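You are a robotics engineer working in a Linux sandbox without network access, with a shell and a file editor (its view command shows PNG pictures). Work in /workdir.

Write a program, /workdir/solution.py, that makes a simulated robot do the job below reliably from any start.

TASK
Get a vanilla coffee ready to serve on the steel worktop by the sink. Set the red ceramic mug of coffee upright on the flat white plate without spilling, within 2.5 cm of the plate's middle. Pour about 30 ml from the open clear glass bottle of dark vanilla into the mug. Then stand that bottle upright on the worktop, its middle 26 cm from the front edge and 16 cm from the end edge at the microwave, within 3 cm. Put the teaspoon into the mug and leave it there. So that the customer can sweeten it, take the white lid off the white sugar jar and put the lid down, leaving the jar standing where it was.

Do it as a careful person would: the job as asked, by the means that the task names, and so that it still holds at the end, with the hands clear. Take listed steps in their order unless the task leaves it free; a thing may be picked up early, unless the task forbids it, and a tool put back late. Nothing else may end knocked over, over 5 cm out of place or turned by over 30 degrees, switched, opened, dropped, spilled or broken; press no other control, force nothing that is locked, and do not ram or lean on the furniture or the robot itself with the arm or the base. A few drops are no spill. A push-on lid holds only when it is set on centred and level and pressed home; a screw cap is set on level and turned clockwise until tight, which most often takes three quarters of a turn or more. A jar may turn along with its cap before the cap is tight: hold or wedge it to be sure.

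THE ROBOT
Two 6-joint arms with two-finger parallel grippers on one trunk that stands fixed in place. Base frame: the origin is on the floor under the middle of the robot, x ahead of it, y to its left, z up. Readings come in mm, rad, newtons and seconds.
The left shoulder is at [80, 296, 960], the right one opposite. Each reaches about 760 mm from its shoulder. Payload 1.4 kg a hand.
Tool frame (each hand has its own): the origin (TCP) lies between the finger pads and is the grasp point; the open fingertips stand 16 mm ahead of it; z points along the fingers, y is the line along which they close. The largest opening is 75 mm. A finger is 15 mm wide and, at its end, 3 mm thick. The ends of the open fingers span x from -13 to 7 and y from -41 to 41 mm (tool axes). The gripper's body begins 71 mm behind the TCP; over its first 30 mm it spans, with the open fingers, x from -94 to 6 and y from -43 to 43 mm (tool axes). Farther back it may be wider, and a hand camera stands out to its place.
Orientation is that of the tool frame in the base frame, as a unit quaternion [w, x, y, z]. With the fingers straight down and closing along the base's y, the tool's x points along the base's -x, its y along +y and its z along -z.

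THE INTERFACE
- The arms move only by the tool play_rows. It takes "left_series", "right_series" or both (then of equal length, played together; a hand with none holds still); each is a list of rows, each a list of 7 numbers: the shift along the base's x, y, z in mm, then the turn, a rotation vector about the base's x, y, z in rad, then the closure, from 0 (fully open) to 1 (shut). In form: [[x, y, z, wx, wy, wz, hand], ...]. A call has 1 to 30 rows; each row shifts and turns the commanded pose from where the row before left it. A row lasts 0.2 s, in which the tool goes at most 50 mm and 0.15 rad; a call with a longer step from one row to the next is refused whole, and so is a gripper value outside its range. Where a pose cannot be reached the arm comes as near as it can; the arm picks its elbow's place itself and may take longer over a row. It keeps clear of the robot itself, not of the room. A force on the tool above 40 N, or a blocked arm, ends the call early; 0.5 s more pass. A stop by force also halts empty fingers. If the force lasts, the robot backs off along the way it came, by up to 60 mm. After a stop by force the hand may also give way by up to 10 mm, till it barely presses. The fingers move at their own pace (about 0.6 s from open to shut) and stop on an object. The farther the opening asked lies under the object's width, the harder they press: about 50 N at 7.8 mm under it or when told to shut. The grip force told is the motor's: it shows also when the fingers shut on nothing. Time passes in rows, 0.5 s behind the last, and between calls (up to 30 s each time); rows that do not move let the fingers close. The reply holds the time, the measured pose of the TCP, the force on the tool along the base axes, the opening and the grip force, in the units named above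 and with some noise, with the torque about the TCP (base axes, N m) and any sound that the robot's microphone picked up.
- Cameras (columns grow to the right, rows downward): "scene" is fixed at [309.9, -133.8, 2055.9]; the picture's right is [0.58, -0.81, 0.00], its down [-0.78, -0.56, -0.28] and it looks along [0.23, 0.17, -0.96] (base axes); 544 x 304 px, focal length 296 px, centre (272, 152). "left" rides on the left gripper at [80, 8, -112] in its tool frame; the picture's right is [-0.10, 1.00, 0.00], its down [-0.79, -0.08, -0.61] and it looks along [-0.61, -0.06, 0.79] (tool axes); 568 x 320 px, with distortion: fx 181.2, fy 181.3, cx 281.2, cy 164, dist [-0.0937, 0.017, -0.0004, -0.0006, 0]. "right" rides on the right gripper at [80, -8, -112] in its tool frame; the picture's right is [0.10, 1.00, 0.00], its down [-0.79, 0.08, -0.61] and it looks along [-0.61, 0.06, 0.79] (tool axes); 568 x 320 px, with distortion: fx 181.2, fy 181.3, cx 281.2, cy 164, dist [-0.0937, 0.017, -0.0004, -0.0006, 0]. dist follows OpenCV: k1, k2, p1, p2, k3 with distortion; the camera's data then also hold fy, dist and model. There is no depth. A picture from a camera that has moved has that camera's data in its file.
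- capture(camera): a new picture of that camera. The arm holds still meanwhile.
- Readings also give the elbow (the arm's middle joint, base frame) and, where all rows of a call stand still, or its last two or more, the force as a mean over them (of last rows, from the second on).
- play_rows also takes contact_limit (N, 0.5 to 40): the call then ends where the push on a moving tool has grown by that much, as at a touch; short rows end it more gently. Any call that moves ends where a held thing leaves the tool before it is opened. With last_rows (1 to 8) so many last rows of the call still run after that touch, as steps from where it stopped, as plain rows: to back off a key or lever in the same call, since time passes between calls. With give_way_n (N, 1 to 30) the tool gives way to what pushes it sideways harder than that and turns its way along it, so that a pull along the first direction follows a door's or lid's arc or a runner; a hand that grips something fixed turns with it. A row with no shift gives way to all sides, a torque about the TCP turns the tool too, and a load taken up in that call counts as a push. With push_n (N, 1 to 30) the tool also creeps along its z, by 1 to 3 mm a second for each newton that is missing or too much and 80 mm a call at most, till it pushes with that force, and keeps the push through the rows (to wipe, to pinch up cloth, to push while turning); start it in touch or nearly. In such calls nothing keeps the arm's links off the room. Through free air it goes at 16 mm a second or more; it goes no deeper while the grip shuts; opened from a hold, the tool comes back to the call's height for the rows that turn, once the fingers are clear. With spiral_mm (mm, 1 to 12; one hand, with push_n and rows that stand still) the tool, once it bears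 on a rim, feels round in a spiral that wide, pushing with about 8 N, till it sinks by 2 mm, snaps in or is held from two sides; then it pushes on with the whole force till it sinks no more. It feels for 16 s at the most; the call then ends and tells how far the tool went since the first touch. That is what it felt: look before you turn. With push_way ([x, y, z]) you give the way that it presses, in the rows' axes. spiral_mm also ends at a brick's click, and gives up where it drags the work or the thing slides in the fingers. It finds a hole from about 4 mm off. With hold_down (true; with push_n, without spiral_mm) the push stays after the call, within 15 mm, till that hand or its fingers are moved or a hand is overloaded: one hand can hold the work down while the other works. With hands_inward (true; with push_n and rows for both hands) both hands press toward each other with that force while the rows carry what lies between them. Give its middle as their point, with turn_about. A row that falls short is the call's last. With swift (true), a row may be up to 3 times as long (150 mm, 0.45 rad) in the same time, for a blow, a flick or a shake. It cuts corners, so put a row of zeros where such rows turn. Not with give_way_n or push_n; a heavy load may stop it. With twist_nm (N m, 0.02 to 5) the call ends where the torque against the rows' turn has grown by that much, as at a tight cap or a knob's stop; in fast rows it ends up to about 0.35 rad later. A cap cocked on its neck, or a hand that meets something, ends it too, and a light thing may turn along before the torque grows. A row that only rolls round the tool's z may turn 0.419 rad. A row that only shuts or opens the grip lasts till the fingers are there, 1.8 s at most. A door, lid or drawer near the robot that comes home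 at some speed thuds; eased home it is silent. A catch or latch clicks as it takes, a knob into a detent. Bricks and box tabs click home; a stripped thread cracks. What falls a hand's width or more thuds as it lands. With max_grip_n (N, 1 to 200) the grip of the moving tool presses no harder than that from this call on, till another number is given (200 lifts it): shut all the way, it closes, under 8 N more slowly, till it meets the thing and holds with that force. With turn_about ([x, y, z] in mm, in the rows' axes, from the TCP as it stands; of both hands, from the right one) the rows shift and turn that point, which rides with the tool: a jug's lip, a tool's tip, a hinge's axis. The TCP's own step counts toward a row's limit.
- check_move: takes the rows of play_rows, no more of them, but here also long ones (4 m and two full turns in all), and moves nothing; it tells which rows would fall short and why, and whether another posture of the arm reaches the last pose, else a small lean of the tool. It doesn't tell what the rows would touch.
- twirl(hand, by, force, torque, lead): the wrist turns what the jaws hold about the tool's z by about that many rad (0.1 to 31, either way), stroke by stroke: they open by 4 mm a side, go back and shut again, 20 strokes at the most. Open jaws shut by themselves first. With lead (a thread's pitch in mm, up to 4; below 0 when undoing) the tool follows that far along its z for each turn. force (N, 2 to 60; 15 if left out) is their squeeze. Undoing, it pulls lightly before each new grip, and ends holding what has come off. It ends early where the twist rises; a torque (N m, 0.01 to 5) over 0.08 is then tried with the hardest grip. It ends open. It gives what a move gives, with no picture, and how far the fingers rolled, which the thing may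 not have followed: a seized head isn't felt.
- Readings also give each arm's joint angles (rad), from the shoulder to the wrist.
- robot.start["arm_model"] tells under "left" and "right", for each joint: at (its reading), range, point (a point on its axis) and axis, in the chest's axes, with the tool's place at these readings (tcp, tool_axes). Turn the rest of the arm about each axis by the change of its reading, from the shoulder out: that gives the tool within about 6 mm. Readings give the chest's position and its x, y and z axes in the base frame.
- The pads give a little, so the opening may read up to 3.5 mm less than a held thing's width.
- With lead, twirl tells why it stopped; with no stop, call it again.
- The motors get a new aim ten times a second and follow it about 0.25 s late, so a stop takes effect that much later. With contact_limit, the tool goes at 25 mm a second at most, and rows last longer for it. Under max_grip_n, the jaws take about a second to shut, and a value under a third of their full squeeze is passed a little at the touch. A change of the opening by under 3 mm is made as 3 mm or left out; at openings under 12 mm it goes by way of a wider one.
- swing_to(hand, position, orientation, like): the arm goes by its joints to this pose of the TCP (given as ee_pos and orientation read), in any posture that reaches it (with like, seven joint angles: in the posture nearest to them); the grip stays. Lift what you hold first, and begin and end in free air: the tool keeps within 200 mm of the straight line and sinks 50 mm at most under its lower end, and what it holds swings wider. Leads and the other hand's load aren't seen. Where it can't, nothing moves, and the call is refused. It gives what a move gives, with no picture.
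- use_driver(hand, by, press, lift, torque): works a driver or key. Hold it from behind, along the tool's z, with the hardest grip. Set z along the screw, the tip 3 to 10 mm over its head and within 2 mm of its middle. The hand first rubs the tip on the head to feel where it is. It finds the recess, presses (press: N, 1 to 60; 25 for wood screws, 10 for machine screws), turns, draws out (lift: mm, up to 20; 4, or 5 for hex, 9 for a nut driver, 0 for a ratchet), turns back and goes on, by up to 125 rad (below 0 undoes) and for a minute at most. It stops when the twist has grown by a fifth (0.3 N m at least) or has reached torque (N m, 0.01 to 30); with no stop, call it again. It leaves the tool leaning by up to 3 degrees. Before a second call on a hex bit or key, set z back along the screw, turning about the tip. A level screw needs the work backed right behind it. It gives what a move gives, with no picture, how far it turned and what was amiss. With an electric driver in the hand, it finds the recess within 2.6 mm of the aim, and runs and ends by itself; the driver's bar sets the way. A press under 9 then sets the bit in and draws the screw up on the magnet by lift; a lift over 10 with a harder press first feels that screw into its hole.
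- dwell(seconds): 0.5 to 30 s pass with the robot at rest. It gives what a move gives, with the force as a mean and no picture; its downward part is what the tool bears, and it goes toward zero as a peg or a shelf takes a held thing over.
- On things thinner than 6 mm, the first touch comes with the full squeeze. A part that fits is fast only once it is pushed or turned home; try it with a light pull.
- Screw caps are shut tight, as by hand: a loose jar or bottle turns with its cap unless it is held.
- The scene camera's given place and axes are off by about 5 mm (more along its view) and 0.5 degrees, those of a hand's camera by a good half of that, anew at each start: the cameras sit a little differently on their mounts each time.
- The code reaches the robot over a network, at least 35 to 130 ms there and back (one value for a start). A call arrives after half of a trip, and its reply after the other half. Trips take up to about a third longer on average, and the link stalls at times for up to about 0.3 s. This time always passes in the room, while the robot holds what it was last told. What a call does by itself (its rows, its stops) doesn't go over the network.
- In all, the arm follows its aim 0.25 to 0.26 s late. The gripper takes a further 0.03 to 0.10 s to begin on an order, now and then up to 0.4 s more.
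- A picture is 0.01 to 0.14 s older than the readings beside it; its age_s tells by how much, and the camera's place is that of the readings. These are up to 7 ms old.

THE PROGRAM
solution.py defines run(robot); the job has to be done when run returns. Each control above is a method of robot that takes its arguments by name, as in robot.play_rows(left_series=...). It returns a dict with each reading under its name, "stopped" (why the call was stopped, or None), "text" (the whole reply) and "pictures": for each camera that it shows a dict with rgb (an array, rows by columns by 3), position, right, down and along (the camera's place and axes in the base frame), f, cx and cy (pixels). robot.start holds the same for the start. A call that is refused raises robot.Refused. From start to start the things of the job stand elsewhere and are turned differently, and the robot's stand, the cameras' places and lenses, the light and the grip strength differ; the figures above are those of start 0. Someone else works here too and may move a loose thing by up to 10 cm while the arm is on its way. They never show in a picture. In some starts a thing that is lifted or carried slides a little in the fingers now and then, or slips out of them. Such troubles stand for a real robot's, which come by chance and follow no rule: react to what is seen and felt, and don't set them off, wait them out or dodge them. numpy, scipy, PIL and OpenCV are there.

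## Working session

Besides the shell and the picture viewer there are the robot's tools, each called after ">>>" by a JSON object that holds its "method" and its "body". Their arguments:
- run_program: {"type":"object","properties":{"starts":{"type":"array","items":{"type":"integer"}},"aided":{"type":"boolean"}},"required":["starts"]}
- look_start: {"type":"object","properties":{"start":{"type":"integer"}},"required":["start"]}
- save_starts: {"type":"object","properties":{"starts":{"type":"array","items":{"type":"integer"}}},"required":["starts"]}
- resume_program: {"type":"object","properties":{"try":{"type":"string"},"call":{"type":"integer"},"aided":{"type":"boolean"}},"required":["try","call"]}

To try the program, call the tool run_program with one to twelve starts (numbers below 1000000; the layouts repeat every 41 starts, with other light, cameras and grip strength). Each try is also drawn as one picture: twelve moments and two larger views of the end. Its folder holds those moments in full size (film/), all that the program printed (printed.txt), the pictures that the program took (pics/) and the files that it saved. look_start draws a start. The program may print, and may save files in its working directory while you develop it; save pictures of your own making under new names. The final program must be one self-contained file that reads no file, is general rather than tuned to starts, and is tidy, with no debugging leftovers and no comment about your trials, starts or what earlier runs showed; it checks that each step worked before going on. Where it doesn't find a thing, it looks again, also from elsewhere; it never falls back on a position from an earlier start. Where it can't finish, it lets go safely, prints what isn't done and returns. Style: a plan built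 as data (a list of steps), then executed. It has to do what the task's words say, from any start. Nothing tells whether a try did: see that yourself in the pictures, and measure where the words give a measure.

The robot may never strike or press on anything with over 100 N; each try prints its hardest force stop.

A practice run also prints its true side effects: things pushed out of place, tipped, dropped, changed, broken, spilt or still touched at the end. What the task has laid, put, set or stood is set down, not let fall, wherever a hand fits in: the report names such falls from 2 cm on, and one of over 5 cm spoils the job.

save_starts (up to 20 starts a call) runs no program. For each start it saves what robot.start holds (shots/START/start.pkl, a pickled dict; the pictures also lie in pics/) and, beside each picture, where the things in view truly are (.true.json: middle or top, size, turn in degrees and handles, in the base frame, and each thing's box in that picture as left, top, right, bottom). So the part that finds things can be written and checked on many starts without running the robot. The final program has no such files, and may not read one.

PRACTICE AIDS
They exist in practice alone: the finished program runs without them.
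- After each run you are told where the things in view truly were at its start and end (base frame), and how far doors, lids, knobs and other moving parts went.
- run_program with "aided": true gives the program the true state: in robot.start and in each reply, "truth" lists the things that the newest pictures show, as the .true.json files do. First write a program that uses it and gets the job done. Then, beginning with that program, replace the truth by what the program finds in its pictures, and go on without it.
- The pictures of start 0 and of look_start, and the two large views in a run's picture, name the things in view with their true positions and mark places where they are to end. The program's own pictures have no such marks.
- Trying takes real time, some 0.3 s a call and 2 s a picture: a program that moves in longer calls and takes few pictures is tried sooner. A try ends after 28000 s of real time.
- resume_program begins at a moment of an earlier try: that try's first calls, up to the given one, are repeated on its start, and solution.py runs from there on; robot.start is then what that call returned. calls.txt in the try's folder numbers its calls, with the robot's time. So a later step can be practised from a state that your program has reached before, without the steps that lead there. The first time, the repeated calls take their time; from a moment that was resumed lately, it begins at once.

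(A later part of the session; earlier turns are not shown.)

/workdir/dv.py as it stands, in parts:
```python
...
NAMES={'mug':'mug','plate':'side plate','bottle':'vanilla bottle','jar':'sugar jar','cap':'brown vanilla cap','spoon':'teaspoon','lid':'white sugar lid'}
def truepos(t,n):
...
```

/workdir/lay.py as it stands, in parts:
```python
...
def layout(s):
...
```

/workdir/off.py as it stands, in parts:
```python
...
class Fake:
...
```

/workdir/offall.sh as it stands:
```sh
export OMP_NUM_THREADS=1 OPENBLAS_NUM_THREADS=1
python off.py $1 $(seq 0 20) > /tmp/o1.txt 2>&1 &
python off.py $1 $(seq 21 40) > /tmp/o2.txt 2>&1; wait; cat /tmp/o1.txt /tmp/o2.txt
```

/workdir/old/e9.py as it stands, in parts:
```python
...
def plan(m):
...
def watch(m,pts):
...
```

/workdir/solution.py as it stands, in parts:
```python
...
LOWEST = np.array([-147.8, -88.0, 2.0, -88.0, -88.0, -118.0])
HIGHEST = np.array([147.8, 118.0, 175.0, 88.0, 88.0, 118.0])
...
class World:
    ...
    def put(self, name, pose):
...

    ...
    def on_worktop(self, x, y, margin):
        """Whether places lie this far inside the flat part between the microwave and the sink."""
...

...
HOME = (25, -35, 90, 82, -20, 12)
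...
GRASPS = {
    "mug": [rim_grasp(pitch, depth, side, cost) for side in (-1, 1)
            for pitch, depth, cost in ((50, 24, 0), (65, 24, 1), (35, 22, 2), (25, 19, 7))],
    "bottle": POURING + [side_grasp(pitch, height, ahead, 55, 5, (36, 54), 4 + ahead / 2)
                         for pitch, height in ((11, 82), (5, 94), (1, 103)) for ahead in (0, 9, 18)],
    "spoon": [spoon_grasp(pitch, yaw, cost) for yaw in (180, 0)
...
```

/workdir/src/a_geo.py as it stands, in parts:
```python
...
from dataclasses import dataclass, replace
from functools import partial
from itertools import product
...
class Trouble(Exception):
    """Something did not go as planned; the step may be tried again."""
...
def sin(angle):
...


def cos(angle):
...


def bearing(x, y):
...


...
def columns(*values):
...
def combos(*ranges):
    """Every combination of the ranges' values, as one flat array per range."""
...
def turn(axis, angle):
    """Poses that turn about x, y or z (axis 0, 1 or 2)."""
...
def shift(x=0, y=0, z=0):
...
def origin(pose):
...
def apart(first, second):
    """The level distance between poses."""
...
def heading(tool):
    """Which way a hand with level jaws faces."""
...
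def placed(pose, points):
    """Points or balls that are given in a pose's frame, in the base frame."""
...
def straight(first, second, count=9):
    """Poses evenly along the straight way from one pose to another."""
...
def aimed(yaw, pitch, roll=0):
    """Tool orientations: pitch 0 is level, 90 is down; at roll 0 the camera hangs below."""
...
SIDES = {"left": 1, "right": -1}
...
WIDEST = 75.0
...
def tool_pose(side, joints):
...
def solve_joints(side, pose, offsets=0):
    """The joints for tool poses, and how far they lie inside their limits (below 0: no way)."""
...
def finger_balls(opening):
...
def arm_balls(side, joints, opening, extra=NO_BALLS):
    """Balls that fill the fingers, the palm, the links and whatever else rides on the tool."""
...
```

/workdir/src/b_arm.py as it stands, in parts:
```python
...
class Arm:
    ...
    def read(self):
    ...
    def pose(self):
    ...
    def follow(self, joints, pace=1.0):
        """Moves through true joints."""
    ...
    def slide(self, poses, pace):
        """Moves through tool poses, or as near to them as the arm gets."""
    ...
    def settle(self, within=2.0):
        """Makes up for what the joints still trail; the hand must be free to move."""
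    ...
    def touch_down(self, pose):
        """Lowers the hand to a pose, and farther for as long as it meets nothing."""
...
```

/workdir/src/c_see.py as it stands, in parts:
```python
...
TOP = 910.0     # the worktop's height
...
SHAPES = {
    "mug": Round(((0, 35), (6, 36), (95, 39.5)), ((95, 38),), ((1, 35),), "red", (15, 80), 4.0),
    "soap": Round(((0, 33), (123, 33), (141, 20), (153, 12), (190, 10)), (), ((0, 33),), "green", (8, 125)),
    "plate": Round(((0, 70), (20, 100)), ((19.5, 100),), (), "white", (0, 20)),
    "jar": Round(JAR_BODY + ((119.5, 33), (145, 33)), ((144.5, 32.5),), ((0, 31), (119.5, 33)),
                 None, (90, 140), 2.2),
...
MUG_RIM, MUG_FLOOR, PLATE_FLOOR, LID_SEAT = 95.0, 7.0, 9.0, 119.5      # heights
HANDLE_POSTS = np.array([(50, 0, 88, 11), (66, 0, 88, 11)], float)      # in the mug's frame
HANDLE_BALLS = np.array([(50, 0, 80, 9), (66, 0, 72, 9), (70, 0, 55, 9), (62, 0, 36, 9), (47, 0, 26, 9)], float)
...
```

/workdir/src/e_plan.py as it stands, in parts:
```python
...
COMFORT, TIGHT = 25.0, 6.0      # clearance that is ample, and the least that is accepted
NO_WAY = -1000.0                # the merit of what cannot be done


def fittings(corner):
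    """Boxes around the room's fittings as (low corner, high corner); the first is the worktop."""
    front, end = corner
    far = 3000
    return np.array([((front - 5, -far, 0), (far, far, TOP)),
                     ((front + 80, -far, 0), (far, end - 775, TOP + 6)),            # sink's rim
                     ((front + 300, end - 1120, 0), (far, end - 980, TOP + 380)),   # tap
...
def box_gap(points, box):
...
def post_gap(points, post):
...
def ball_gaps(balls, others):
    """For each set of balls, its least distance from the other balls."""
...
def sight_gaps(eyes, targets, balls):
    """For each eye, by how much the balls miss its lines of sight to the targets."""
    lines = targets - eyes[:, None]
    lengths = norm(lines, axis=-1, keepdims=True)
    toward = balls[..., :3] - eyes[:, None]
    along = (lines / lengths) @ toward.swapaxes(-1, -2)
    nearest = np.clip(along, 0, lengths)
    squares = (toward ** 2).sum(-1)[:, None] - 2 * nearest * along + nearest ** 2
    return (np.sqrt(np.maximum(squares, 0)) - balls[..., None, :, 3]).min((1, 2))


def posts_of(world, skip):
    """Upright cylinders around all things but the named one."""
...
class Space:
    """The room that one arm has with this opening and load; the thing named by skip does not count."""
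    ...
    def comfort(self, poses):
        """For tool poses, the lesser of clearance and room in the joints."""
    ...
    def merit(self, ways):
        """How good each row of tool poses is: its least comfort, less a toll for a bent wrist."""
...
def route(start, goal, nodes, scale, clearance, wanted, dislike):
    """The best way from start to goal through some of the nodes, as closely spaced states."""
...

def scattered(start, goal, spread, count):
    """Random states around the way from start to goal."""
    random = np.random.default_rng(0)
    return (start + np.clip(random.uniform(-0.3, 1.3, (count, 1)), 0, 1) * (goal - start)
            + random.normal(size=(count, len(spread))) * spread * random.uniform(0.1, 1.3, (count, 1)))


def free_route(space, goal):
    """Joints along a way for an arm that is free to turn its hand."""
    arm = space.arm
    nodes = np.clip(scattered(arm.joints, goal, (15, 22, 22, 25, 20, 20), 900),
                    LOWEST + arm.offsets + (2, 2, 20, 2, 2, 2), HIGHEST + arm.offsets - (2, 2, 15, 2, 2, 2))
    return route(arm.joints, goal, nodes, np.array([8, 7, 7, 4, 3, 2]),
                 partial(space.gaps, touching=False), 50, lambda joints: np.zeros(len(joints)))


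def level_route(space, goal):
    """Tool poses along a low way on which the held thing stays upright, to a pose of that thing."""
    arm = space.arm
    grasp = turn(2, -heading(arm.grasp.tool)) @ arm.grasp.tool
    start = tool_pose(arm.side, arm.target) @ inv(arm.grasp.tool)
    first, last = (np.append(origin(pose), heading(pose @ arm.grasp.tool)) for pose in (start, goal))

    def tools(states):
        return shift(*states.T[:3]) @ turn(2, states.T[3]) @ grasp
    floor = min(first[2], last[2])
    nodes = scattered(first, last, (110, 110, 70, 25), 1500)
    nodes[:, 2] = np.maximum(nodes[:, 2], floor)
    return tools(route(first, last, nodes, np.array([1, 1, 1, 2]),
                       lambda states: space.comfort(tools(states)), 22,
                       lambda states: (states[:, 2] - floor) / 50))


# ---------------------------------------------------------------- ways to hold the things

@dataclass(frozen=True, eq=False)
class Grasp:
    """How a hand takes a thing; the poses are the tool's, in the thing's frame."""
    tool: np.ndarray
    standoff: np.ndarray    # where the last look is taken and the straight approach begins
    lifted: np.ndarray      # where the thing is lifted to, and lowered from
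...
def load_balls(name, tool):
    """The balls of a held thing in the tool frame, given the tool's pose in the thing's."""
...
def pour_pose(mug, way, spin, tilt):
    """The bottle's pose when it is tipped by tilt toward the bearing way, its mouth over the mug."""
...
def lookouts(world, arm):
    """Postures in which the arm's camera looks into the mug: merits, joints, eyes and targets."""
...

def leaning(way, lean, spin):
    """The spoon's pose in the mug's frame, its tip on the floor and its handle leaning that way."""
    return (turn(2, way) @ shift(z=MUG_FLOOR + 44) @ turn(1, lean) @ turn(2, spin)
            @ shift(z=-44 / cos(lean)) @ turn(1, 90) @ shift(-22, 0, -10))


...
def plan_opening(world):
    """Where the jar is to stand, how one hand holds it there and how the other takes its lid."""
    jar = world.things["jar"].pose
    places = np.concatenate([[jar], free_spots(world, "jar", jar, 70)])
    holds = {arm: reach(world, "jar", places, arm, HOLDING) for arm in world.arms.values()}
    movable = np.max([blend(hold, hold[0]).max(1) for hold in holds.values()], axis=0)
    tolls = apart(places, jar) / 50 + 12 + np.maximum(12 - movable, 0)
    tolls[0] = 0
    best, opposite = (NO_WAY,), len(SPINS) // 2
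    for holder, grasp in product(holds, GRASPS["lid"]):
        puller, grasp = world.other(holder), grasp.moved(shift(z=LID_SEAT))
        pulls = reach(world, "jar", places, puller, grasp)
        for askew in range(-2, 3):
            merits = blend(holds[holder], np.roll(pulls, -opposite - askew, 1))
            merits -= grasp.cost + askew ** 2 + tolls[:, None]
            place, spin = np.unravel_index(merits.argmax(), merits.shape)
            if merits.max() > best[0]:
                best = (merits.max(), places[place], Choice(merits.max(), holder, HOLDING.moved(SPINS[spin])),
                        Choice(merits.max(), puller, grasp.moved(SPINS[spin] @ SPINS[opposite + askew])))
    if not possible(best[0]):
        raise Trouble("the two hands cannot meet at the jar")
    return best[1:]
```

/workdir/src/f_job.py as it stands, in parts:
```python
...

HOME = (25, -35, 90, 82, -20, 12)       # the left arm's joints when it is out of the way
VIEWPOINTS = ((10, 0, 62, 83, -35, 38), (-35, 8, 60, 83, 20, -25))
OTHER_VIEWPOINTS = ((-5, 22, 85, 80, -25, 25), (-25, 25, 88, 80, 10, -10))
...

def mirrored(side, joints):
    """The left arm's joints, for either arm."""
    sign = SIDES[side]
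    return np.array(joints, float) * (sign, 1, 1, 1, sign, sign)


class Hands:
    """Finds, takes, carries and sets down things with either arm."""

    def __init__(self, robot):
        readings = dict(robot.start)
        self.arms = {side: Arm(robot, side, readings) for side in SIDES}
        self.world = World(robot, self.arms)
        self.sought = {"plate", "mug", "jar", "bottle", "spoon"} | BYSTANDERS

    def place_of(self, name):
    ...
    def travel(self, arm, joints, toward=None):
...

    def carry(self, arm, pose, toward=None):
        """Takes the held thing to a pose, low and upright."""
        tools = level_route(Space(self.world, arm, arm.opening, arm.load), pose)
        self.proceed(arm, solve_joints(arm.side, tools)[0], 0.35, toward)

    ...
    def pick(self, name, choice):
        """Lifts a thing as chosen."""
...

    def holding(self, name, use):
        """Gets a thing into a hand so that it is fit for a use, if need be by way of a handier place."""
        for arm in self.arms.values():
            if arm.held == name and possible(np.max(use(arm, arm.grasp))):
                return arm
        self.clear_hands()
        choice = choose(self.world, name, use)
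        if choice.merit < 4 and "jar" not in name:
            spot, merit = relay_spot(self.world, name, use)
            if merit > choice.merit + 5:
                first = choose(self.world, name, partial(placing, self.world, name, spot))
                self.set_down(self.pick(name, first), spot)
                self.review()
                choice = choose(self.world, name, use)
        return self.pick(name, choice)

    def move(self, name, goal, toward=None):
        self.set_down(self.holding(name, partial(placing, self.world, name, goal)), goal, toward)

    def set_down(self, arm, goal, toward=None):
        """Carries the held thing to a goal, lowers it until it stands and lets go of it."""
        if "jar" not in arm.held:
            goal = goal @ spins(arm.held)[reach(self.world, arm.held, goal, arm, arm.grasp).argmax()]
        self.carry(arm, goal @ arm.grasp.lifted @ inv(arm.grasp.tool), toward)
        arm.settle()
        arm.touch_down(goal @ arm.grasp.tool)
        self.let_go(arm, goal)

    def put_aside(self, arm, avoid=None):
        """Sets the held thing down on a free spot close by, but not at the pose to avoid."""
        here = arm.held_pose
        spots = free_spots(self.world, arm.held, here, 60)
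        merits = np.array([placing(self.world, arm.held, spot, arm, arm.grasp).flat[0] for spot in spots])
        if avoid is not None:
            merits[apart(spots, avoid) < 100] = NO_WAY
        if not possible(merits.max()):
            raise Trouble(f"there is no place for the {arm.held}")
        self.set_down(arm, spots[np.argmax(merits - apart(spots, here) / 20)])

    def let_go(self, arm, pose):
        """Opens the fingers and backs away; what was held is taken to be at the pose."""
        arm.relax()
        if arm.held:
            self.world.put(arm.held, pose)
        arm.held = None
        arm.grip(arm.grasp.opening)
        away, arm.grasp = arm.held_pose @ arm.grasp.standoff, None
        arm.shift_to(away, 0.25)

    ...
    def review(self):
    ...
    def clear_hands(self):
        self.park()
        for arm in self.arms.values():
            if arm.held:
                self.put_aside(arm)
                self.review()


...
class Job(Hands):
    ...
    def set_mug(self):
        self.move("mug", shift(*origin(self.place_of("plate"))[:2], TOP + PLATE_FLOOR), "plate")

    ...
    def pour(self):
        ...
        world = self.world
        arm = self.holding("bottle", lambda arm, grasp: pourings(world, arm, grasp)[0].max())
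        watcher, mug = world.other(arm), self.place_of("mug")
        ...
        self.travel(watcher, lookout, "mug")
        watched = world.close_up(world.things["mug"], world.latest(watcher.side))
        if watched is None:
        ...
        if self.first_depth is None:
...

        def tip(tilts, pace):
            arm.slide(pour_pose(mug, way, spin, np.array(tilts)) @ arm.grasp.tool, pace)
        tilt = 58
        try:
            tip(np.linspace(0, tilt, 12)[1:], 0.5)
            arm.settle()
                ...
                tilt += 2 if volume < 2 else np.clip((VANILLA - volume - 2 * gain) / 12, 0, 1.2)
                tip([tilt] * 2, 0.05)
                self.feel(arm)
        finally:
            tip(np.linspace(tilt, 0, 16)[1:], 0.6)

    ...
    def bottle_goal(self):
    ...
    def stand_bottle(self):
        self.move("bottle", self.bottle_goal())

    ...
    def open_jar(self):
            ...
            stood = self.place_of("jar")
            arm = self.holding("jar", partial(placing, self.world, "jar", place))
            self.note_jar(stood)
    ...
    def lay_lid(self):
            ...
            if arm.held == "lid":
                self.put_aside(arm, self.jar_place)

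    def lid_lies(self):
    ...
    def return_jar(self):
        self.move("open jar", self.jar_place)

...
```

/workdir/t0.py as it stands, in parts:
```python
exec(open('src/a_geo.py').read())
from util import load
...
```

```bash
cd /workdir; cat >> off.py <<'E'
def top(w,extra=(),side=False,size=1.0):
    """top view (x up, y left) of things and ball sets"""
    im=np.full((int(700*size),int(1000*size),3),255,np.uint8)
    def P(x,y): return (int((550-y)*size),int((850-x)*size))
    for p in posts_of(w,None): cv2.circle(im,P(p[0],p[1]),int(p[3]*size),(0,0,0),2 if p[2]>TOP+50 else 1)
    cv2.line(im,P(w.corner[0],w.corner[1]),P(w.corner[0],-500),(0,0,0));cv2.line(im,P(w.corner[0],w.corner[1]),P(900,w.corner[1]),(0,0,0))
    for B,c in extra:
        for b in B.reshape(-1,4): cv2.circle(im,P(b[0],b[1]),int(b[3]*size),c,1)
    return im
def staged(lay,seed=0,upto='mug'):
    rng=np.random.default_rng(seed*100+lay);T=layout(lay);r=Fake(lay);j=Job(r);r.job=j;w=j.world
    c=np.array(T['brown vanilla cap']['centre'][:2])+[-150,70];w.corner=c
    for n in('plate','mug','jar','bottle','spoon','cap'):
        t=T[NAMES[n]];w.put(n,shift(*truepos(t,n),TOP)@turn(2,t['yaw'] if n in('mug','spoon') else 0),True)
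    w.put('soap',shift(*(c+[550,-600]),TOP),True);w.put('bowl',shift(*(c+[500,-380]),TOP),True)
    for a in j.arms.values(): a.follow(mirrored(a.side,HOME))
    if upto: w.put('mug',shift(*origin(w.things['plate'].pose)[:2],TOP+9)@turn(2,120),True)
    return j,w,*j.arms.values()
E
cat > t10.py <<'E'
from off import *
for lay in (0,1,5,12,20,37):
  j,w,L,R=staged(lay);del w.things['bottle'];g=GRASPS['bottle'][0];mug=w.things['mug'].pose
  for A,B in((L,R),(R,L)):
    sp=Space(w,A,50,load_balls('bottle',g.tool));v,p,e,t=lookouts(w,B);az=bearing(*(e-origin(mug))[:,:2].T)
    print(lay,A.side,'n',len(v),'az',np.percentile(az%360,[0,50,100]).round())
    for side in(-70,-58,-45,-30,30,45,58,70):
      out=[]
      for way in range(0,360,15):
        tools=pour_pose(mug,way,side,TILTS[2:])@g.tool;m=sp.merit(tools[None])[0]
        if m>0:
            balls=arm_balls(A.side,solve_joints(A.side,tools)[0],50,sp.load).reshape(-1,4)
            s=sight_gaps(e,t,balls);c=ball_gaps(arm_balls(B.side,p,75),balls)
            out.append(f"{way}:{m:.0f}/{np.minimum(s,c-10).max():.0f}")
      if out: print('   ',side,' '.join(out))
E
OMP_NUM_THREADS=1 python t10.py
```

```text
0 left n 69 az [137. 232. 293.]
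    -70 60:11/-1 75:11/-9 90:12/-11 105:7/-21
    -58 45:17/7 60:17/-1 75:18/-10 90:10/-15
    -45 60:5/-10
    58 240:15/25 255:18/13 270:15/1
    70 225:10/25 240:12/25 255:11/24 270:11/11 285:5/-16
0 right n 273 az [ 38. 160. 265.]
1 left n 459 az [ 85. 217. 359.]
    -70 15:10/22 30:10/23 45:11/21 60:12/18 75:12/11 90:5/3
    -58 30:17/25 45:17/14 60:18/8 75:6/-4
    -45 45:23/1 60:16/-9
    45 225:7/32 240:23/26 255:6/17
    58 225:18/30 240:17/29 255:17/16 270:9/-2
    70 210:11/25 225:12/25 255:8/24 270:10/10
1 right n 326 az [ 13. 139. 254.]
    -70 75:10/12 90:10/19 105:11/24 120:11/25 135:12/25 150:7/25
    -58 90:17/23 105:17/29 120:18/30 135:11/32
    -45 90:23/20 105:23/30 120:23/29 135:10/34
    45 285:6/-7 300:6/1 315:13/24 330:11/28
    58 285:7/-4 315:9/24 330:17/28
    70 270:8/-9 285:6/10 315:5/21 330:10/23 345:10/23
5 left n 239 az [ 85. 211. 314.]
    -70 30:10/19 45:11/12 60:11/2 75:12/-9
    70 225:12/25 240:11/24 270:9/3
5 right n 154 az [ 53. 144. 252.]
    -70 75:6/-25 90:10/-5 105:11/23 120:11/25 135:12/25
    -58 90:8/-3 105:17/9 120:18/30
    58 285:7/-13 315:9/-3
    70 270:11/-20 285:6/-12 315:5/8 330:10/14
12 left n 395 az [ 85. 209. 327.]
    -70 30:10/23 45:11/21 60:12/20 75:12/11
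    -58 45:11/16
    58 240:9/29
    70 210:12/25 225:12/25 240:11/24 255:10/24
12 right n 178 az [ 52. 136. 252.]
    -70 75:10/-7 90:10/8 105:11/24 120:12/25 135:12/25
    -58 75:17/-17 90:17/8 105:17/17 120:18/31
    -45 90:23/1 105:23/19 120:22/28
    45 285:6/-7 300:6/-10 315:13/-8
    58 270:5/-16 285:7/-10 315:8/-3 330:17/10
    70 270:12/-9 285:6/-12 315:5/7 330:10/14
20 left n 461 az [ 84. 205. 339.]
    -70 30:11/21 45:11/21 60:12/19
    70 225:11/25 240:11/23
20 right n 132 az [ 53. 135. 252.]
    -70 60:8/-36 75:10/-5 90:11/6 105:11/25 120:12/25 135:10/25
    -58 75:17/-21 90:17/8 105:18/17 120:16/31
    -45 90:23/-2 105:23/19 120:17/28
    45 270:6/-17 285:6/-7 300:5/-13 315:13/-12
    58 270:8/-16 285:7/-10 315:8/-3 330:15/5
    70 285:6/-12 315:5/7 330:10/14
37 left n 239 az [ 86. 195. 295.]Traceback (most recent call last):
  File "/workdir/t10.py", line 6, in <module>
    print(lay,A.side,'n',len(v),'az',np.percentile(az%360,[0,50,100]).round())
                                     ~~~~~~~~~~~~~^^^^^^^^^^^^^^^^^^^
    return _quantile_unchecked(
        a, q, axis, out, overwrite_input, method, keepdims, weights)
    return _ureduce(a,
                    func=_quantile_ureduce_func,
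    ...<5 lines>...
                    overwrite_input=overwrite_input,
                    method=method)
    r = func(a, **kwargs)
    result = _quantile(arr,
                       quantiles=q,
    ...<2 lines>...
                       out=out,
                       weights=wgt)
    slices_having_nans = np.isnan(arr[-1, ...])
                                  ~~~^^^^^^^^^
IndexError: index -1 is out of bounds for axis 0 with size 0
```

```bash
cd /workdir; cat >> off.py <<'E'
def why(sp,poses):
    q,room=solve_joints(sp.arm.side,poses,sp.arm.offsets)
    if room.min()<.3:
        i=room.argmin();d=np.minimum(q[i]-LOWEST,HIGHEST-q[i]);return f'j{d.argmin()+1}' if d.min()<.3 else 'far%.0f'%-room.min()
    B=arm_balls(sp.arm.side,q,sp.opening,sp.load).reshape(-1,4);P=B.T[:3];g={}
    for n,b in zip('sink tap beyond trolley micro wall stand mast'.split(),sp.boxes[1:]): g[n]=(box_gap(P,b)-B[:,3]).min()
    for p in sp.posts: g['p%d'%(p[2]-TOP)]=min(g.get('p%d'%(p[2]-TOP),1e3),(post_gap(P,p)-B[:,3]).min())
    g['arm']=ball_gaps(B,sp.others);k=min(g,key=g.get);return f'{k}:{g[k]:.0f}'
E
sed -i 's/^if __name__==.__main__.:/def main():/' off.py; echo "if __name__=='__main__': main()" >> off.py
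cat > t10.py <<'E'
from off import *
for lay in (1,5):
  j,w,L,R=staged(lay);del w.things['bottle'];goal=j.bottle_goal()
  for g in GRASPS['bottle'][:6:1]:
    sp=Space(w,L,75);print(lay,[(h,why(sp,goal@turn(2,h)@g.way())) for h in range(-90,40,15)])
j,w,L,R=staged(30);b=w.things['bottle'].pose
for A,hs in((L,range(-45,0,7)),(R,range(0,50,7))):
  for g in GRASPS['bottle'][6:][2::4]:
    sp=Space(w,A,75,skip='bottle');print([(h,why(sp,b@turn(2,h)@g.way())) for h in hs])
E
OMP_NUM_THREADS=1 python t10.py
```

```text
1 [(-90, 'j4'), (-75, 'micro:-1'), (-60, 'p145:-12'), (-45, 'p145:-28'), (-30, 'p145:-40'), (-15, 'p145:-42'), (0, 'p145:-40'), (15, 'p145:-33'), (30, 'p145:-39')]
1 [(-90, 'j4'), (-75, 'p145:3'), (-60, 'p145:-12'), (-45, 'p145:-28'), (-30, 'p145:-40'), (-15, 'p145:-27'), (0, 'p145:-27'), (15, 'p145:-27'), (30, 'p145:-33')]
1 [(-90, 'j4'), (-75, 'p145:1'), (-60, 'p145:-14'), (-45, 'p145:-29'), (-30, 'p145:-40'), (-15, 'p145:-43'), (0, 'p145:-38'), (15, 'p145:-33'), (30, 'p145:-40')]
1 [(-90, 'j4'), (-75, 'j4'), (-60, 'p145:-14'), (-45, 'p145:-29'), (-30, 'p145:-36'), (-15, 'p145:-24'), (0, 'p145:-24'), (15, 'p145:-24'), (30, 'p145:-29')]
1 [(-90, 'j4'), (-75, 'micro:-11'), (-60, 'p145:-9'), (-45, 'p145:-27'), (-30, 'p145:-43'), (-15, 'p145:-40'), (0, 'p145:-41'), (15, 'p145:-33'), (30, 'p145:-35')]
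1 [(-90, 'j4'), (-75, 'p145:5'), (-60, 'p145:-9'), (-45, 'p145:-27'), (-30, 'p145:-43'), (-15, 'p145:-29'), (0, 'p145:-25'), (15, 'p145:-25'), (30, 'p145:-35')]
5 [(-90, 'j4'), (-75, 'j4'), (-60, 'trolley:10'), (-45, 'p16:3'), (-30, 'p16:1'), (-15, 'p145:-8'), (0, 'p145:-34'), (15, 'p145:-36'), (30, 'p145:-39')]
5 [(-90, 'j4'), (-75, 'j4'), (-60, 'trolley:31'), (-45, 'p16:3'), (-30, 'p16:1'), (-15, 'p145:-7'), (0, 'p145:-17'), (15, 'p145:-17'), (30, 'p145:-36')]
5 [(-90, 'j4'), (-75, 'j4'), (-60, 'trolley:19'), (-45, 'p16:11'), (-30, 'p16:10'), (-15, 'p145:-8'), (0, 'p145:-34'), (15, 'p145:-37'), (30, 'p145:-42')]
5 [(-90, 'j4'), (-75, 'j4'), (-60, 'trolley:33'), (-45, 'p16:11'), (-30, 'p16:10'), (-15, 'p145:-6'), (0, 'p145:-14'), (15, 'p145:-11'), (30, 'p145:-36')]
5 [(-90, 'j4'), (-75, 'j4'), (-60, 'trolley:9'), (-45, 'p16:0'), (-30, 'p16:-2'), (-15, 'p145:-7'), (0, 'p145:-33'), (15, 'p145:-39'), (30, 'p145:-36')]
5 [(-90, 'j4'), (-75, 'j4'), (-60, 'p16:31'), (-45, 'p16:0'), (-30, 'p16:-2'), (-15, 'p145:-8'), (0, 'p145:-16'), (15, 'p145:-18'), (30, 'p145:-36')]
[(-45, 'far9'), (-38, 'far1'), (-31, 'p145:-9'), (-24, 'p145:-17'), (-17, 'p145:-39'), (-10, 'p145:-34'), (-3, 'far6')]
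[(-45, 'p145:-2'), (-38, 'p145:-12'), (-31, 'p145:-11'), (-24, 'p145:-20'), (-17, 'p145:-39'), (-10, 'p145:-34'), (-3, 'p145:-14')]
[(-45, 'p145:-2'), (-38, 'p145:-12'), (-31, 'p145:-13'), (-24, 'p145:-22'), (-17, 'p145:-39'), (-10, 'p145:-35'), (-3, 'p145:-16')]
[(0, 'far15'), (7, 'far5'), (14, 'p20:-4'), (21, 'p20:-6'), (28, 'p20:-8'), (35, 'far0'), (42, 'far7'), (49, 'far18')]
[(0, 'far5'), (7, 'p145:-10'), (14, 'p20:-3'), (21, 'p20:-6'), (28, 'p20:-6'), (35, 'p20:-7'), (42, 'p20:-6'), (49, 'far8')]
[(0, 'p145:-13'), (7, 'p145:-11'), (14, 'p20:-3'), (21, 'p20:-5'), (28, 'p20:-6'), (35, 'p20:-6'), (42, 'p20:-6'), (49, 'far2')]
```

```bash
cd /workdir; python - <<'E'
p='src/e_plan.py';s=open(p).read()
a=s.index('def scattered');
s=s[:a]+'''def scattered(start, goal, spread, count):
    """Random states around the way from start to goal."""
    random = np.random.default_rng(0)
    return (start + np.clip(random.uniform(-0.3, 1.3, (count, 1)), 0, 1) * (goal - start)
            + random.normal(size=(count, len(spread))) * spread * random.uniform(0.1, 1.3, (count, 1)))


def ways_out(tool):
    """Steps upward and backward from a tool's pose, which help a route out of a tight place."""
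    back, up = combos((0, 30, 70, 120), (0, 25, 60, 110, 170))
    radial = bearing(*origin(tool)[:2])
    return np.vstack([columns(-back * cos(angle), -back * sin(angle), up)[1:]
                      for angle in (bearing(*tool[:2, 2]), radial)])


def free_route(space, goal):
    """Joints along a way for an arm that is free to turn its hand."""
    arm = space.arm
    exits = [solve_joints(arm.side, shift(*ways_out(tool).T) @ tool)[0]
             for tool in (arm.pose, tool_pose(arm.side, goal))]
    nodes = np.clip(np.vstack(exits + [scattered(arm.joints, goal, (15, 22, 22, 25, 20, 20), 900)]),
                    LOWEST + arm.offsets + (2, 2, 20, 2, 2, 2), HIGHEST + arm.offsets - (2, 2, 15, 2, 2, 2))
    return route(arm.joints, goal, nodes, np.array([8, 7, 7, 4, 3, 2]),
                 partial(space.gaps, touching=False), 50, lambda joints: np.zeros(len(joints)))


def level_route(space, goal):
    """Tool poses along a low way on which the held thing stays upright, to a pose of the tool."""
    arm = space.arm
    grasp = turn(2, -heading(arm.grasp.tool)) @ arm.grasp.tool
    ends = (tool_pose(arm.side, arm.target), goal)
    first, last = (np.append(origin(tool @ inv(grasp)), heading(tool)) for tool in ends)

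    def tools(states):
        return shift(*states.T[:3]) @ turn(2, states.T[3]) @ grasp
    floor = min(first[2], last[2])
    nodes = np.vstack([state + columns(*ways_out(tool).T, 0) for state, tool in zip((first, last), ends)]
                      + [scattered(first, last, (110, 110, 130, 25), 2000)])
    nodes[:, 2] = np.maximum(nodes[:, 2], floor)
    return tools(route(first, last, nodes, np.array([1, 1, 1, 2]),
                       lambda states: space.comfort(tools(states)), 22,
                       lambda states: (states[:, 2] - floor) / 50))


# ---------------------------------------------------------------- ways to hold the things

@dataclass(frozen=True, eq=False)
class Grasp:
    """How a hand takes a thing; the poses are the tool's, in the thing's frame."""
    tool: np.ndarray
    standoff: np.ndarray    # where the last look is taken and the straight approach begins
    lifted: np.ndarray      # where the thing is lifted to, and lowered from
    opening: float
    width: tuple            # the least and the most that the shut fingers may read
    cost: float
    all_round: bool = True  # whether it fits from any side

    def moved(self, pose):
        return replace(self, tool=pose @ self.tool, standoff=pose @ self.standoff, lifted=pose @ self.lifted)

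    def way(self):
        return np.concatenate([straight(self.tool, self.standoff, 4), [self.lifted]])


def side_grasp(pitch, height, ahead, back, up, width, cost, opening=WIDEST):
    """Takes a round thing from its side, with its axis so far ahead of the TCP."""
    tool = shift(-ahead, 0, height) @ aimed(0, pitch)
    stretched = pitch < 15
    return Grasp(tool, shift(-back, 0, up) @ tool, shift(-15 * stretched, 0, 22) @ tool, opening, width, cost)


def rim_grasp(pitch, depth, side, cost):
    """Pinches the mug's wall, one finger inside but well above the coffee."""
    chord = depth / np.tan(np.radians(pitch)) + 13 * sin(pitch)
    width = 39 - np.sqrt(35.5 ** 2 - chord ** 2 / 4)
    corner = shift(chord / 2 - 13 * sin(pitch), side * (39 - width / 2), MUG_RIM - depth)
    tool = corner @ aimed(0, pitch) @ shift(-7, 0, -16)
    return Grasp(tool, shift(-45, 0, 55) @ tool, shift(z=28) @ tool, width + 22, (1.5, width + 8), cost)


def handle_grasp(pitch, cost):
    """Pinches the upper bow of the mug's handle."""
    tool = shift(63, 0, 63) @ aimed(180, pitch)
    return Grasp(tool, shift(50, 0, 25) @ tool, shift(z=28) @ tool, 50, (4, 22), cost, False)


def spoon_grasp(pitch, yaw, cost):
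    """Takes the spoon's handle with the fingertips on the worktop; at yaw 180 the bowl is behind."""
    tool = shift(-85) @ turn(2, yaw) @ shift(3 - 9 * (pitch > 75)) @ aimed(0, pitch) @ shift(-7, 0, -16)
    return Grasp(tool, shift(z=45) @ tool @ shift(z=-15), shift(z=28) @ tool, 30, (1.5, 15), cost, False)


HOLDING = side_grasp(25, 50, 9, 62, 12, (55, 67), 0)
POURING = [side_grasp(pitch, height, 0, back, up, (42, 54), cost + (up > 50))
           for pitch, height, cost in ((22, 65, 0), (28, 58, 1), (17, 75, 2))
           for back, up in ((65, 12), (35, 105))]
AT_FULL_STRETCH = [side_grasp(pitch, height, ahead, 55, 5, (34, 54), 4 + ahead / 3)
                   for pitch, height in ((10, 89), (3, 105)) for ahead in (0, 10, 18)]
BY_THE_NECK = [side_grasp(pitch, height, ahead, 50 * cos(pitch), 50 * sin(abs(pitch)), (18, 32), cost, 55)
               for pitch, height, ahead, cost in ((60, 153, 8, 3), (45, 152, 7, 3), (30, 150, 6, 4),
                                                  (10, 146, 6, 6), (-6, 143, 12, 9))]
GRASPS = {
    "mug": [rim_grasp(pitch, depth, side, cost) for side in (-1, 1)
            for pitch, depth, cost in ((50, 24, 0), (65, 24, 1), (35, 22, 2), (25, 19, 7))] +
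           [handle_grasp(35, 3), handle_grasp(24, 4)],
    "bottle": POURING + AT_FULL_STRETCH + BY_THE_NECK,
    "spoon": [spoon_grasp(pitch, yaw, cost) for yaw in (180, 0)
              for pitch, cost in ((90, 0), (80, 0), (70, 1), (55, 2), (42, 4))],
    "jar": [HOLDING],
    "open jar": [HOLDING],
    "lid": [side_grasp(pitch, 19, 5, 62, 25, (58, 70), cost) for pitch, cost in ((50, 0), (42, 1), (60, 1))],
}
SPINS = turn(2, np.arange(0, 360, 7.5))
UNSPUN = np.where(np.arange(len(SPINS)), NO_WAY, COMFORT)       # merits that allow no spin


def load_balls(name, tool):
    """The balls of a held thing in the tool frame, given the tool's pose in the thing's."""
    balls = SHAPES[name].balls()
    return placed(inv(tool), np.vstack([balls, HANDLE_BALLS]) if name == "mug" else balls)


# ---------------------------------------------------------------- choosing how to do it

Choice = namedtuple("Choice", "merit arm grasp")
Pouring = namedtuple("Pouring", "merit tools lookout")      # tools: the poses for given tilts
TILTS = np.array([0, 30, 55, 75, 90, 108])      # of the bottle, from upright to emptied
RIM_CLEARANCE = 112                             # the spoon's rise from the mug's floor to over its rim


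def blend(first, second):
    """The merit of doing two things: mostly that of the worse one."""
    return 0.85 * np.minimum(first, second) + 0.15 * np.maximum(first, second)


def possible(merit):
    return merit > NO_WAY / 10


def reach(world, name, poses, arm, grasp):
    """How well a hand can take or leave a thing, at each of its poses and with each spin."""
    ways = poses[..., None, None, :, :] @ SPINS[:, None] @ grasp.way()
    return Space(world, arm, grasp.opening, skip=name).merit(ways)


def takings(world, name):
    """The hands and grasps that can take a thing where it is, with their merits by spin."""
    for arm, grasp in product(world.arms.values(), GRASPS[name]):
        merits = reach(world, name, world.things[name].pose, arm, grasp)
        merits = merits if grasp.all_round else np.minimum(merits, UNSPUN)
        if possible(merits.max()):
            yield merits, arm, grasp


def choose(world, name, use):
    """The best hand and grasp to take a thing; use tells their merit for what is to follow."""
    best = Choice(NO_WAY, None, None)
    for merits, arm, grasp in takings(world, name):
        merits = blend(merits, use(arm, grasp)) - grasp.cost
        if merits.max() > best.merit:
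            best = Choice(merits.max(), arm, grasp.moved(SPINS[merits.argmax()]))
    return best


def free_spots(world, name, pose):
    """Poses on the worktop, the nearest first, and the spins with which a thing has room there."""
    x, y = combos(world.corner[0] + np.arange(0, 500, 30), world.corner[1] - np.arange(0, 800, 30))
    spots = shift(x, y, TOP) @ turn(2, bearing(*pose[:2, 0]))
    spots = spots[np.argsort(apart(spots, pose))]
    posts = SHAPES[name].posts()
    own = placed(spots[:, None] @ SPINS, np.vstack([posts, HANDLE_POSTS]) if name == "mug" else posts)
    gaps = ball_gaps(own * (1, 1, 0, 1), posts_of(world, name) * (1, 1, 0, 1))
    clear = (gaps > 25) & world.on_worktop(own[..., 0], own[..., 1], own[..., 3] + 20).all(-1)
    some = np.flatnonzero(clear.any(1))[:120]
    return spots[some], clear[some]


def relay(world, name, pose, firsts, use):
    """Where best to set a thing down, after one of the first takings, so as to take it anew for a use."""
    spots, clear = free_spots(world, name, pose)
    at_spots = cache(partial(reach, world, name, spots))
    spun = np.add.outer(range(len(SPINS)), range(len(SPINS))) % len(SPINS)
    there = onward = np.full(clear.shape, NO_WAY)
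    for merits, arm, grasp in firsts:
        there = np.maximum(there, blend(merits, at_spots(arm, grasp)[:, spun]).max(2) - grasp.cost)
    for arm, grasp in product(world.arms.values(), GRASPS[name]):
        if possible(np.max(use(arm, grasp))):
            merits = at_spots(arm, grasp)
            merits = merits.max(1, keepdims=True) if grasp.all_round else merits
            onward = np.maximum(onward, blend(merits, np.max(use(arm, grasp))) - grasp.cost)
    merits = np.where(clear, blend(there, onward), NO_WAY)
    spot, spin = np.unravel_index(np.argmax(merits - apart(spots, pose)[:, None] / 100), merits.shape)
    return merits[spot, spin], spots[spot] @ SPINS[spin]


def pour_tools(mug, grasp, facing, side, rise, tilt):
    """Tool poses that tip the bottle over the mug toward a side of the hand, which keeps facing one way."""
    tipped = (turn(1, tilt) @ turn(2, side - heading(grasp.tool))
              @ shift(z=-SHAPES["bottle"].height) @ grasp.tool)
    back = np.interp(tilt, TILTS, (105, 58, 16, 13, 12, 10))
    up = np.interp(tilt, TILTS, (100, 105, 82, 66, 57, 52)) + rise * np.interp(tilt, (20, 55), (1, 0))
    way = facing - bearing(tipped[..., 0, 2], tipped[..., 1, 2])
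    return shift(*origin(mug)) @ turn(2, way) @ shift(-back, 0, MUG_RIM + up) @ tipped


def lookouts(world, arm):
    """Postures in which the arm's camera looks into the mug: merits, joints, eyes and targets."""
    yaw, pitch, roll, across, down, distance = np.random.default_rng(0).uniform(
        (-110, -10, -118, -1.15, -0.55, 140), (110, 90, 118, 1.15, 0.55, 400), (120000, 6)).T
    cameras = aimed(yaw, pitch, roll) @ arm.mount
    rays = np.einsum("nij,nj->ni", cameras[:, :3, :3], columns(across, down, 1))
    rays /= norm(rays, axis=1, keepdims=True)
    mug = origin(world.things["mug"].pose)
    cameras[:, :3, 3] = mug + (0, 0, MUG_RIM) - distance[:, None] * rays
    steep = np.degrees(np.arctan2(45 - distance * rays[:, 2], 34 + distance * norm(rays[:, :2], axis=1)))
    merits = COMFORT - (distance - 140) / 18 - ((steep - 51) / 4) ** 2
    joints, room = solve_joints(arm.side, cameras @ inv(arm.mount), arm.offsets)
    good = np.flatnonzero((steep > 41) & (steep < 60) & (room > 3))[:1500]
    good = good[Space(world, arm, WIDEST).gaps(joints[good], touching=False) > 20]
    far_wall = np.array([(34, 0, 50), (28, 20, 50), (28, -20, 50), (35, 0, 70.0)])
    targets = placed(shift(*mug) @ turn(2, bearing(*rays[good, :2].T)), far_wall)
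    hands = arm_balls(arm.side, joints[good], WIDEST)[:, :len(finger_balls(0)) + 12]
    clear = sight_gaps(origin(cameras[good]), targets, hands) > 10
    return merits[good][clear], joints[good][clear], origin(cameras[good])[clear], targets[clear]


def plan_pour(world, watching, arm, grasp):
    """The best way to pour so that the stream misses the fingers and the other hand can watch."""
    best, watcher, mug = Pouring(NO_WAY, None, None), world.other(arm), world.things["mug"].pose
    views, postures, eyes, targets = watching[watcher]
    if origin(grasp.tool)[2] > 85 or not len(views):
        return best
    ways = np.array(combos(np.arange(-100, 101, 10), (-58, -45, 45, 58), (0, 60, 120)))
    tools = pour_tools(mug, grasp, *ways[..., None], TILTS)
    space = Space(world, arm, 50, load_balls("bottle", grasp.tool), "bottle")
    space.others = arm_balls(watcher.side, mirrored(watcher.side, HOME), WIDEST)
    merits = space.merit(tools) - ways[2] / 40
    for index in np.argsort(-merits):
        if not possible(merits[index]) or blend(merits[index], views.max()) < best.merit + 1:
            break
        balls = arm_balls(arm.side, solve_joints(arm.side, tools[index])[0], 50, space.load)
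        sight = sight_gaps(eyes, targets, balls[2:].reshape(-1, 4))
        scores = np.where(sight > 6, views - np.maximum(16 - sight, 0), NO_WAY)
        some = np.argsort(-scores)[:40]
        gaps = ball_gaps(arm_balls(watcher.side, postures[some], WIDEST), balls.reshape(-1, 4))
        scores = blend(merits[index], np.where(gaps > 20, scores[some] - np.maximum(35 - gaps, 0) / 2, NO_WAY))
        if scores.max() > best.merit:
            best = Pouring(scores.max(), partial(pour_tools, mug, grasp, *ways[:, index]),
                           postures[some[scores.argmax()]])
    return best


'''+s[s.index('def leaning'):]
s=s.replace('''places = np.concatenate([[jar], free_spots(world, "jar", jar, 70)])''','''places = np.concatenate([[jar], free_spots(world, "jar", jar)[0][:80]])''')
s=s.replace('''NO_WAY = -1000.0                # the merit of what cannot be done
''','''NO_WAY = -1000.0                # the merit of what cannot be done
HOME = (25, -35, 90, 82, -20, 12)       # the left arm's joints when it is out of the way


def mirrored(side, joints):
    """The left arm's joints, for either arm."""
    sign = SIDES[side]
    return np.array(joints, float) * (sign, 1, 1, 1, sign, sign)
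''')
s=s.replace('''    return (np.sqrt(np.maximum(squares, 0)) - balls[..., None, :, 3]).min((1, 2))''','''    return (np.sqrt(np.maximum(squares, 0)) - balls[..., None, :, 3]).min((1, 2), initial=1e3)''')
open(p,'w').write(s)
p='src/a_geo.py';s=open(p).read()
s=s.replace("from functools import partial","from functools import cache, partial")
open(p,'w').write(s)
p='src/f_job.py';s=open(p).read()
s=s.replace('''HOME = (25, -35, 90, 82, -20, 12)       # the left arm's joints when it is out of the way
''','')
a=s.index('def mirrored');b=s.index('class Hands');s=s[:a]+s[b:]
a=s.index('    def holding');b=s.index('    def let_go')
s=s[:a]+'''    def holding(self, name, use):
        """Gets a thing into a hand so that it is fit for a use, if need be by way of a handier place."""
        world, use = self.world, cache(use)
        for arm in self.arms.values():
            if arm.held == name:
                if possible(np.ravel(use(arm, arm.grasp))[0]):
                    return arm
                self.put_aside(arm, use)
        self.clear_hands()
        choice = choose(world, name, use)
        if choice.merit < 5 and "jar" not in name:
            merit, spot = relay(world, name, self.place_of(name), takings(world, name), use)
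            if merit > choice.merit + 5:
                self.set_down(self.pick(name, choose(world, name, partial(reach, world, name, spot))), spot)
                self.review()
                choice = choose(world, name, use)
        return self.pick(name, choice)

    def stand(self, name, goal, toward=None):
        """Stands a thing at a goal, turned as is handiest."""
        arm = self.holding(name, lambda arm, grasp: reach(self.world, name, goal, arm, grasp).max())
        self.set_down(arm, goal @ SPINS[reach(self.world, name, goal, arm, arm.grasp).argmax()], toward)

    def set_down(self, arm, goal, toward=None):
        """Carries the held thing to a pose, lowers it until it stands and lets go of it."""
        self.carry(arm, goal @ arm.grasp.lifted, toward)
        arm.settle()
        arm.touch_down(goal @ arm.grasp.tool)
        self.let_go(arm, goal)

    def put_aside(self, arm, use=lambda arm, grasp: COMFORT):
        """Sets the held thing down close by, where it can be taken anew for a use."""
        merit, spot = relay(self.world, arm.held, arm.held_pose, [(UNSPUN, arm, arm.grasp)], use)
        if not possible(merit):
            raise Trouble(f"there is no place for the {arm.held}")
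        self.set_down(arm, spot)
        self.review()

'''+s[b:]
s=s.replace('''                self.put_aside(arm)
                self.review()
''','''                self.put_aside(arm)
''')
s=s.replace('''    def carry(self, arm, pose, toward=None):
        """Takes the held thing to a pose, low and upright."""
        tools = level_route(Space(self.world, arm, arm.opening, arm.load), pose)''','''    def carry(self, arm, tool, toward=None):
        """Goes to a tool pose with the held thing low and upright."""
        tools = level_route(Space(self.world, arm, arm.opening, arm.load), tool)''')
s=s.replace('self.move("mug"','self.stand("mug"').replace('self.move("bottle"','self.stand("bottle"')
a=s.index('        arm = self.holding("bottle", lambda');b=s.index('        watched = world')
s=s[:a]+'''        plan = cache(partial(plan_pour, world, {arm: lookouts(world, arm) for arm in self.arms.values()}))

        def use(arm, grasp):
            onward = reach(world, "bottle", self.bottle_goal(), arm, grasp).max()
            return plan(arm, grasp).merit - 4 * (not possible(onward))
        arm = self.holding("bottle", use)
        watcher, (merit, tools, lookout) = world.other(arm), plan(arm, arm.grasp)
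        if not possible(merit):
            raise Trouble("there is no way to pour while the other hand watches")
        self.carry(arm, tools(0), "mug")
        self.travel(watcher, lookout, "mug")
'''+s[b:]
s=s.replace('''
        def tip(tilts, pace):
            arm.slide(pour_pose(mug, way, spin, np.array(tilts)) @ arm.grasp.tool, pace)
''','')
s=s.replace("tip(np.linspace(0, tilt, 12)[1:], 0.5)","arm.slide(tools(np.linspace(0, tilt, 12)[1:]), 0.5)")
s=s.replace("tip([tilt] * 2, 0.05)","arm.slide(tools(np.array([tilt])), 0.05)")
s=s.replace("tip(np.linspace(tilt, 0, 16)[1:], 0.6)","arm.slide(tools(np.linspace(tilt, 0, 16)[1:]), 0.6)")
s=s.replace('partial(placing, self.world, "jar", place)','partial(reach, self.world, "jar", place)')
s=s.replace('''                self.put_aside(arm, self.jar_place)
''','''                self.world.put("jar", self.jar_place)       # keeps that place free
                try:
                    self.put_aside(arm)
                finally:
                    del self.world.things["jar"]
''')
s=s.replace('''        self.move("open jar", self.jar_place)''','''        arm = self.holding("open jar", partial(reach, self.world, "open jar", self.jar_place))
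        self.set_down(arm, self.jar_place)''')
open(p,'w').write(s)
E
bash offall.sh 0
```

```text
 0 mugL35:22 botL22:12 spoR70:23 spoR90:10 jarR25:14 jarL50:14 | 140 17s
 1 mugR50:25 botL17:12 botL45:22 spoR90:11 jarR25:18 jarR25:1 jarL50:1 opeR25:18 | 175 32s
 2 mugR50:25 botL17:17 FAIL pour 30 ml o: no free way was found | 33 10s
 3 mugR25:18 botL17:22 botR17:4 botL45:21 spoR90:12 jarR25:17 jarR25:0 jarL50:0 opeR25:17 | 195 29s
 4 mugR35:23 mugL35:10 botL17:-850 FAIL pour 30 ml o: no hand can take the bottle | 42 7s
 5 mugR35:23 botL30:20 botR17:12 botL45:22 spoR70:9 jarL25:18 jarR25:2 jarL50:2 opeL25:18 | 193 22s
 6 mugR35:23 botL17:19 botR22:17 spoR70:9 jarR25:15 jarL50:15 | 138 24s
 7 mugR50:25 botL17:15 spoR90:12 jarR25:5 jarL50:5 | 118 32s
 8 mugL24:8 botL22:-847 FAIL pour 30 ml o: no hand can take the bottle | 23 9s
 9 mugR35:23 botL-6:8 botR17:15 spoR80:24 spoR90:12 jarR25:17 jarR25:1 jarL50:1 opeR25:17 | 199 36s
10 mugR35:23 botL-6:16 botR22:17 FAIL pour 30 ml o: no free way was found | 52 10s
11 mugR35:23 botL22:18 spoR90:11 jarL25:20 jarR25:1 jarL50:1 FAIL put the lid : no free way was found | 128 22s
12 mugR35:23 botR22:15 botL45:22 spoR70:9 jarR25:18 jarR25:0 jarL50:0 opeR25:18 | 175 23s
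13 mugR35:23 botL22:23 FAIL pour 30 ml o: no free way was found | 33 13s
14 mugR50:25 botL22:17 spoR90:12 jarR25:18 jarR25:1 jarL50:1 opeR25:18 | 157 25s
15 mugR35:23 botL28:17 spoR55:21 spoR90:12 jarR25:24 jarR25:0 jarL50:0 opeR25:24 | 176 19s
16 mugR50:25 botL17:16 spoR55:17 spoR90:11 jarL25:15 jarR50:15 | 140 21s
17 mugR25:18 botR22:17 FAIL pour 30 ml o: no free way was found | 33 11s
18 mugR35:22 botL17:19 spoR55:22 spoR70:9 jarR25:15 jarL50:15 | 141 21s
19 mugR35:23 botL22:22 botR22:19 botL45:22 spoR80:24 spoR90:12 jarR25:11 jarL50:11 | 177 38s
20 mugR50:25 botL22:25 botR22:19 FAIL pour 30 ml o: no free way was found | 52 18s
21 mugR35:23 botL22:25 botR22:19 FAIL pour 30 ml o: no free way was found | 52 19s
22 mugR50:25 botL22:15 spoR90:12 jarR25:11 jarL50:11 | 119 21s
23 mugR35:23 botR22:14 FAIL pour 30 ml o: no free way was found | 33 12s
24 mugR50:25 botL17:16 spoR70:9 jarL25:25 jarR25:1 jarL50:1 opeL25:25 | 157 30s
25 mugR50:25 botL-6:16 botR22:17 FAIL pour 30 ml o: no free way was found | 52 13s
26 mugR50:25 botL17:16 spoR90:11 jarR25:14 jarL50:14 | 118 22s
27 mugR35:23 botL-6:10 botR22:19 FAIL pour 30 ml o: no free way was found | 52 12s
28 mugR50:25 botL22:19 spoR90:12 jarL25:24 jarR25:1 jarL50:1 opeL25:24 | 157 22s
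29 mugR50:23 mugR35:12 botL22:-846 FAIL pour 30 ml o: no hand can take the bottle | 43 12s
30 mugR35:23 botR-6:7 botR22:6 botL30:20 spoR90:12 jarR25:18 jarL25:0 jarR50:0 opeR25:18 | 193 47s
31 mugL25:6 botL22:13 spoL90:10 jarR25:9 jarL42:9 FAIL put the lid : no free way was found | 108 17s
32 mugR35:23 botL22:25 botR22:20 FAIL pour 30 ml o: no free way was found | 52 17s
33 mugR50:25 botL30:20 botL17:18 spoR90:12 jarL25:18 jarL25:2 jarR50:2 opeL25:18 | 174 40s
34 mugR50:25 botL22:14 FAIL pour 30 ml o: no free way was found | 33 13s
35 mugR35:23 botL17:16 FAIL pour 30 ml o: no free way was found | 33 13s
36 mugR50:25 botL17:16 spoR90:12 jarL25:14 jarR42:14 | 117 18s
37 mugR25:18 botL-6:16 botR22:13 FAIL pour 30 ml o: no free way was found | 52 15s
38 mugL35:23 botL-6:16 botL17:15 spoL42:16 spoR90:11 jarR25:10 jarL42:10 | 159 29s
39 mugR50:25 botL22:17 spoR70:8 jarR25:14 jarL50:14 | 119 16s
40 mugR35:23 botL17:18 spoR90:10 jarR25:15 jarL50:15 | 118 17s
```

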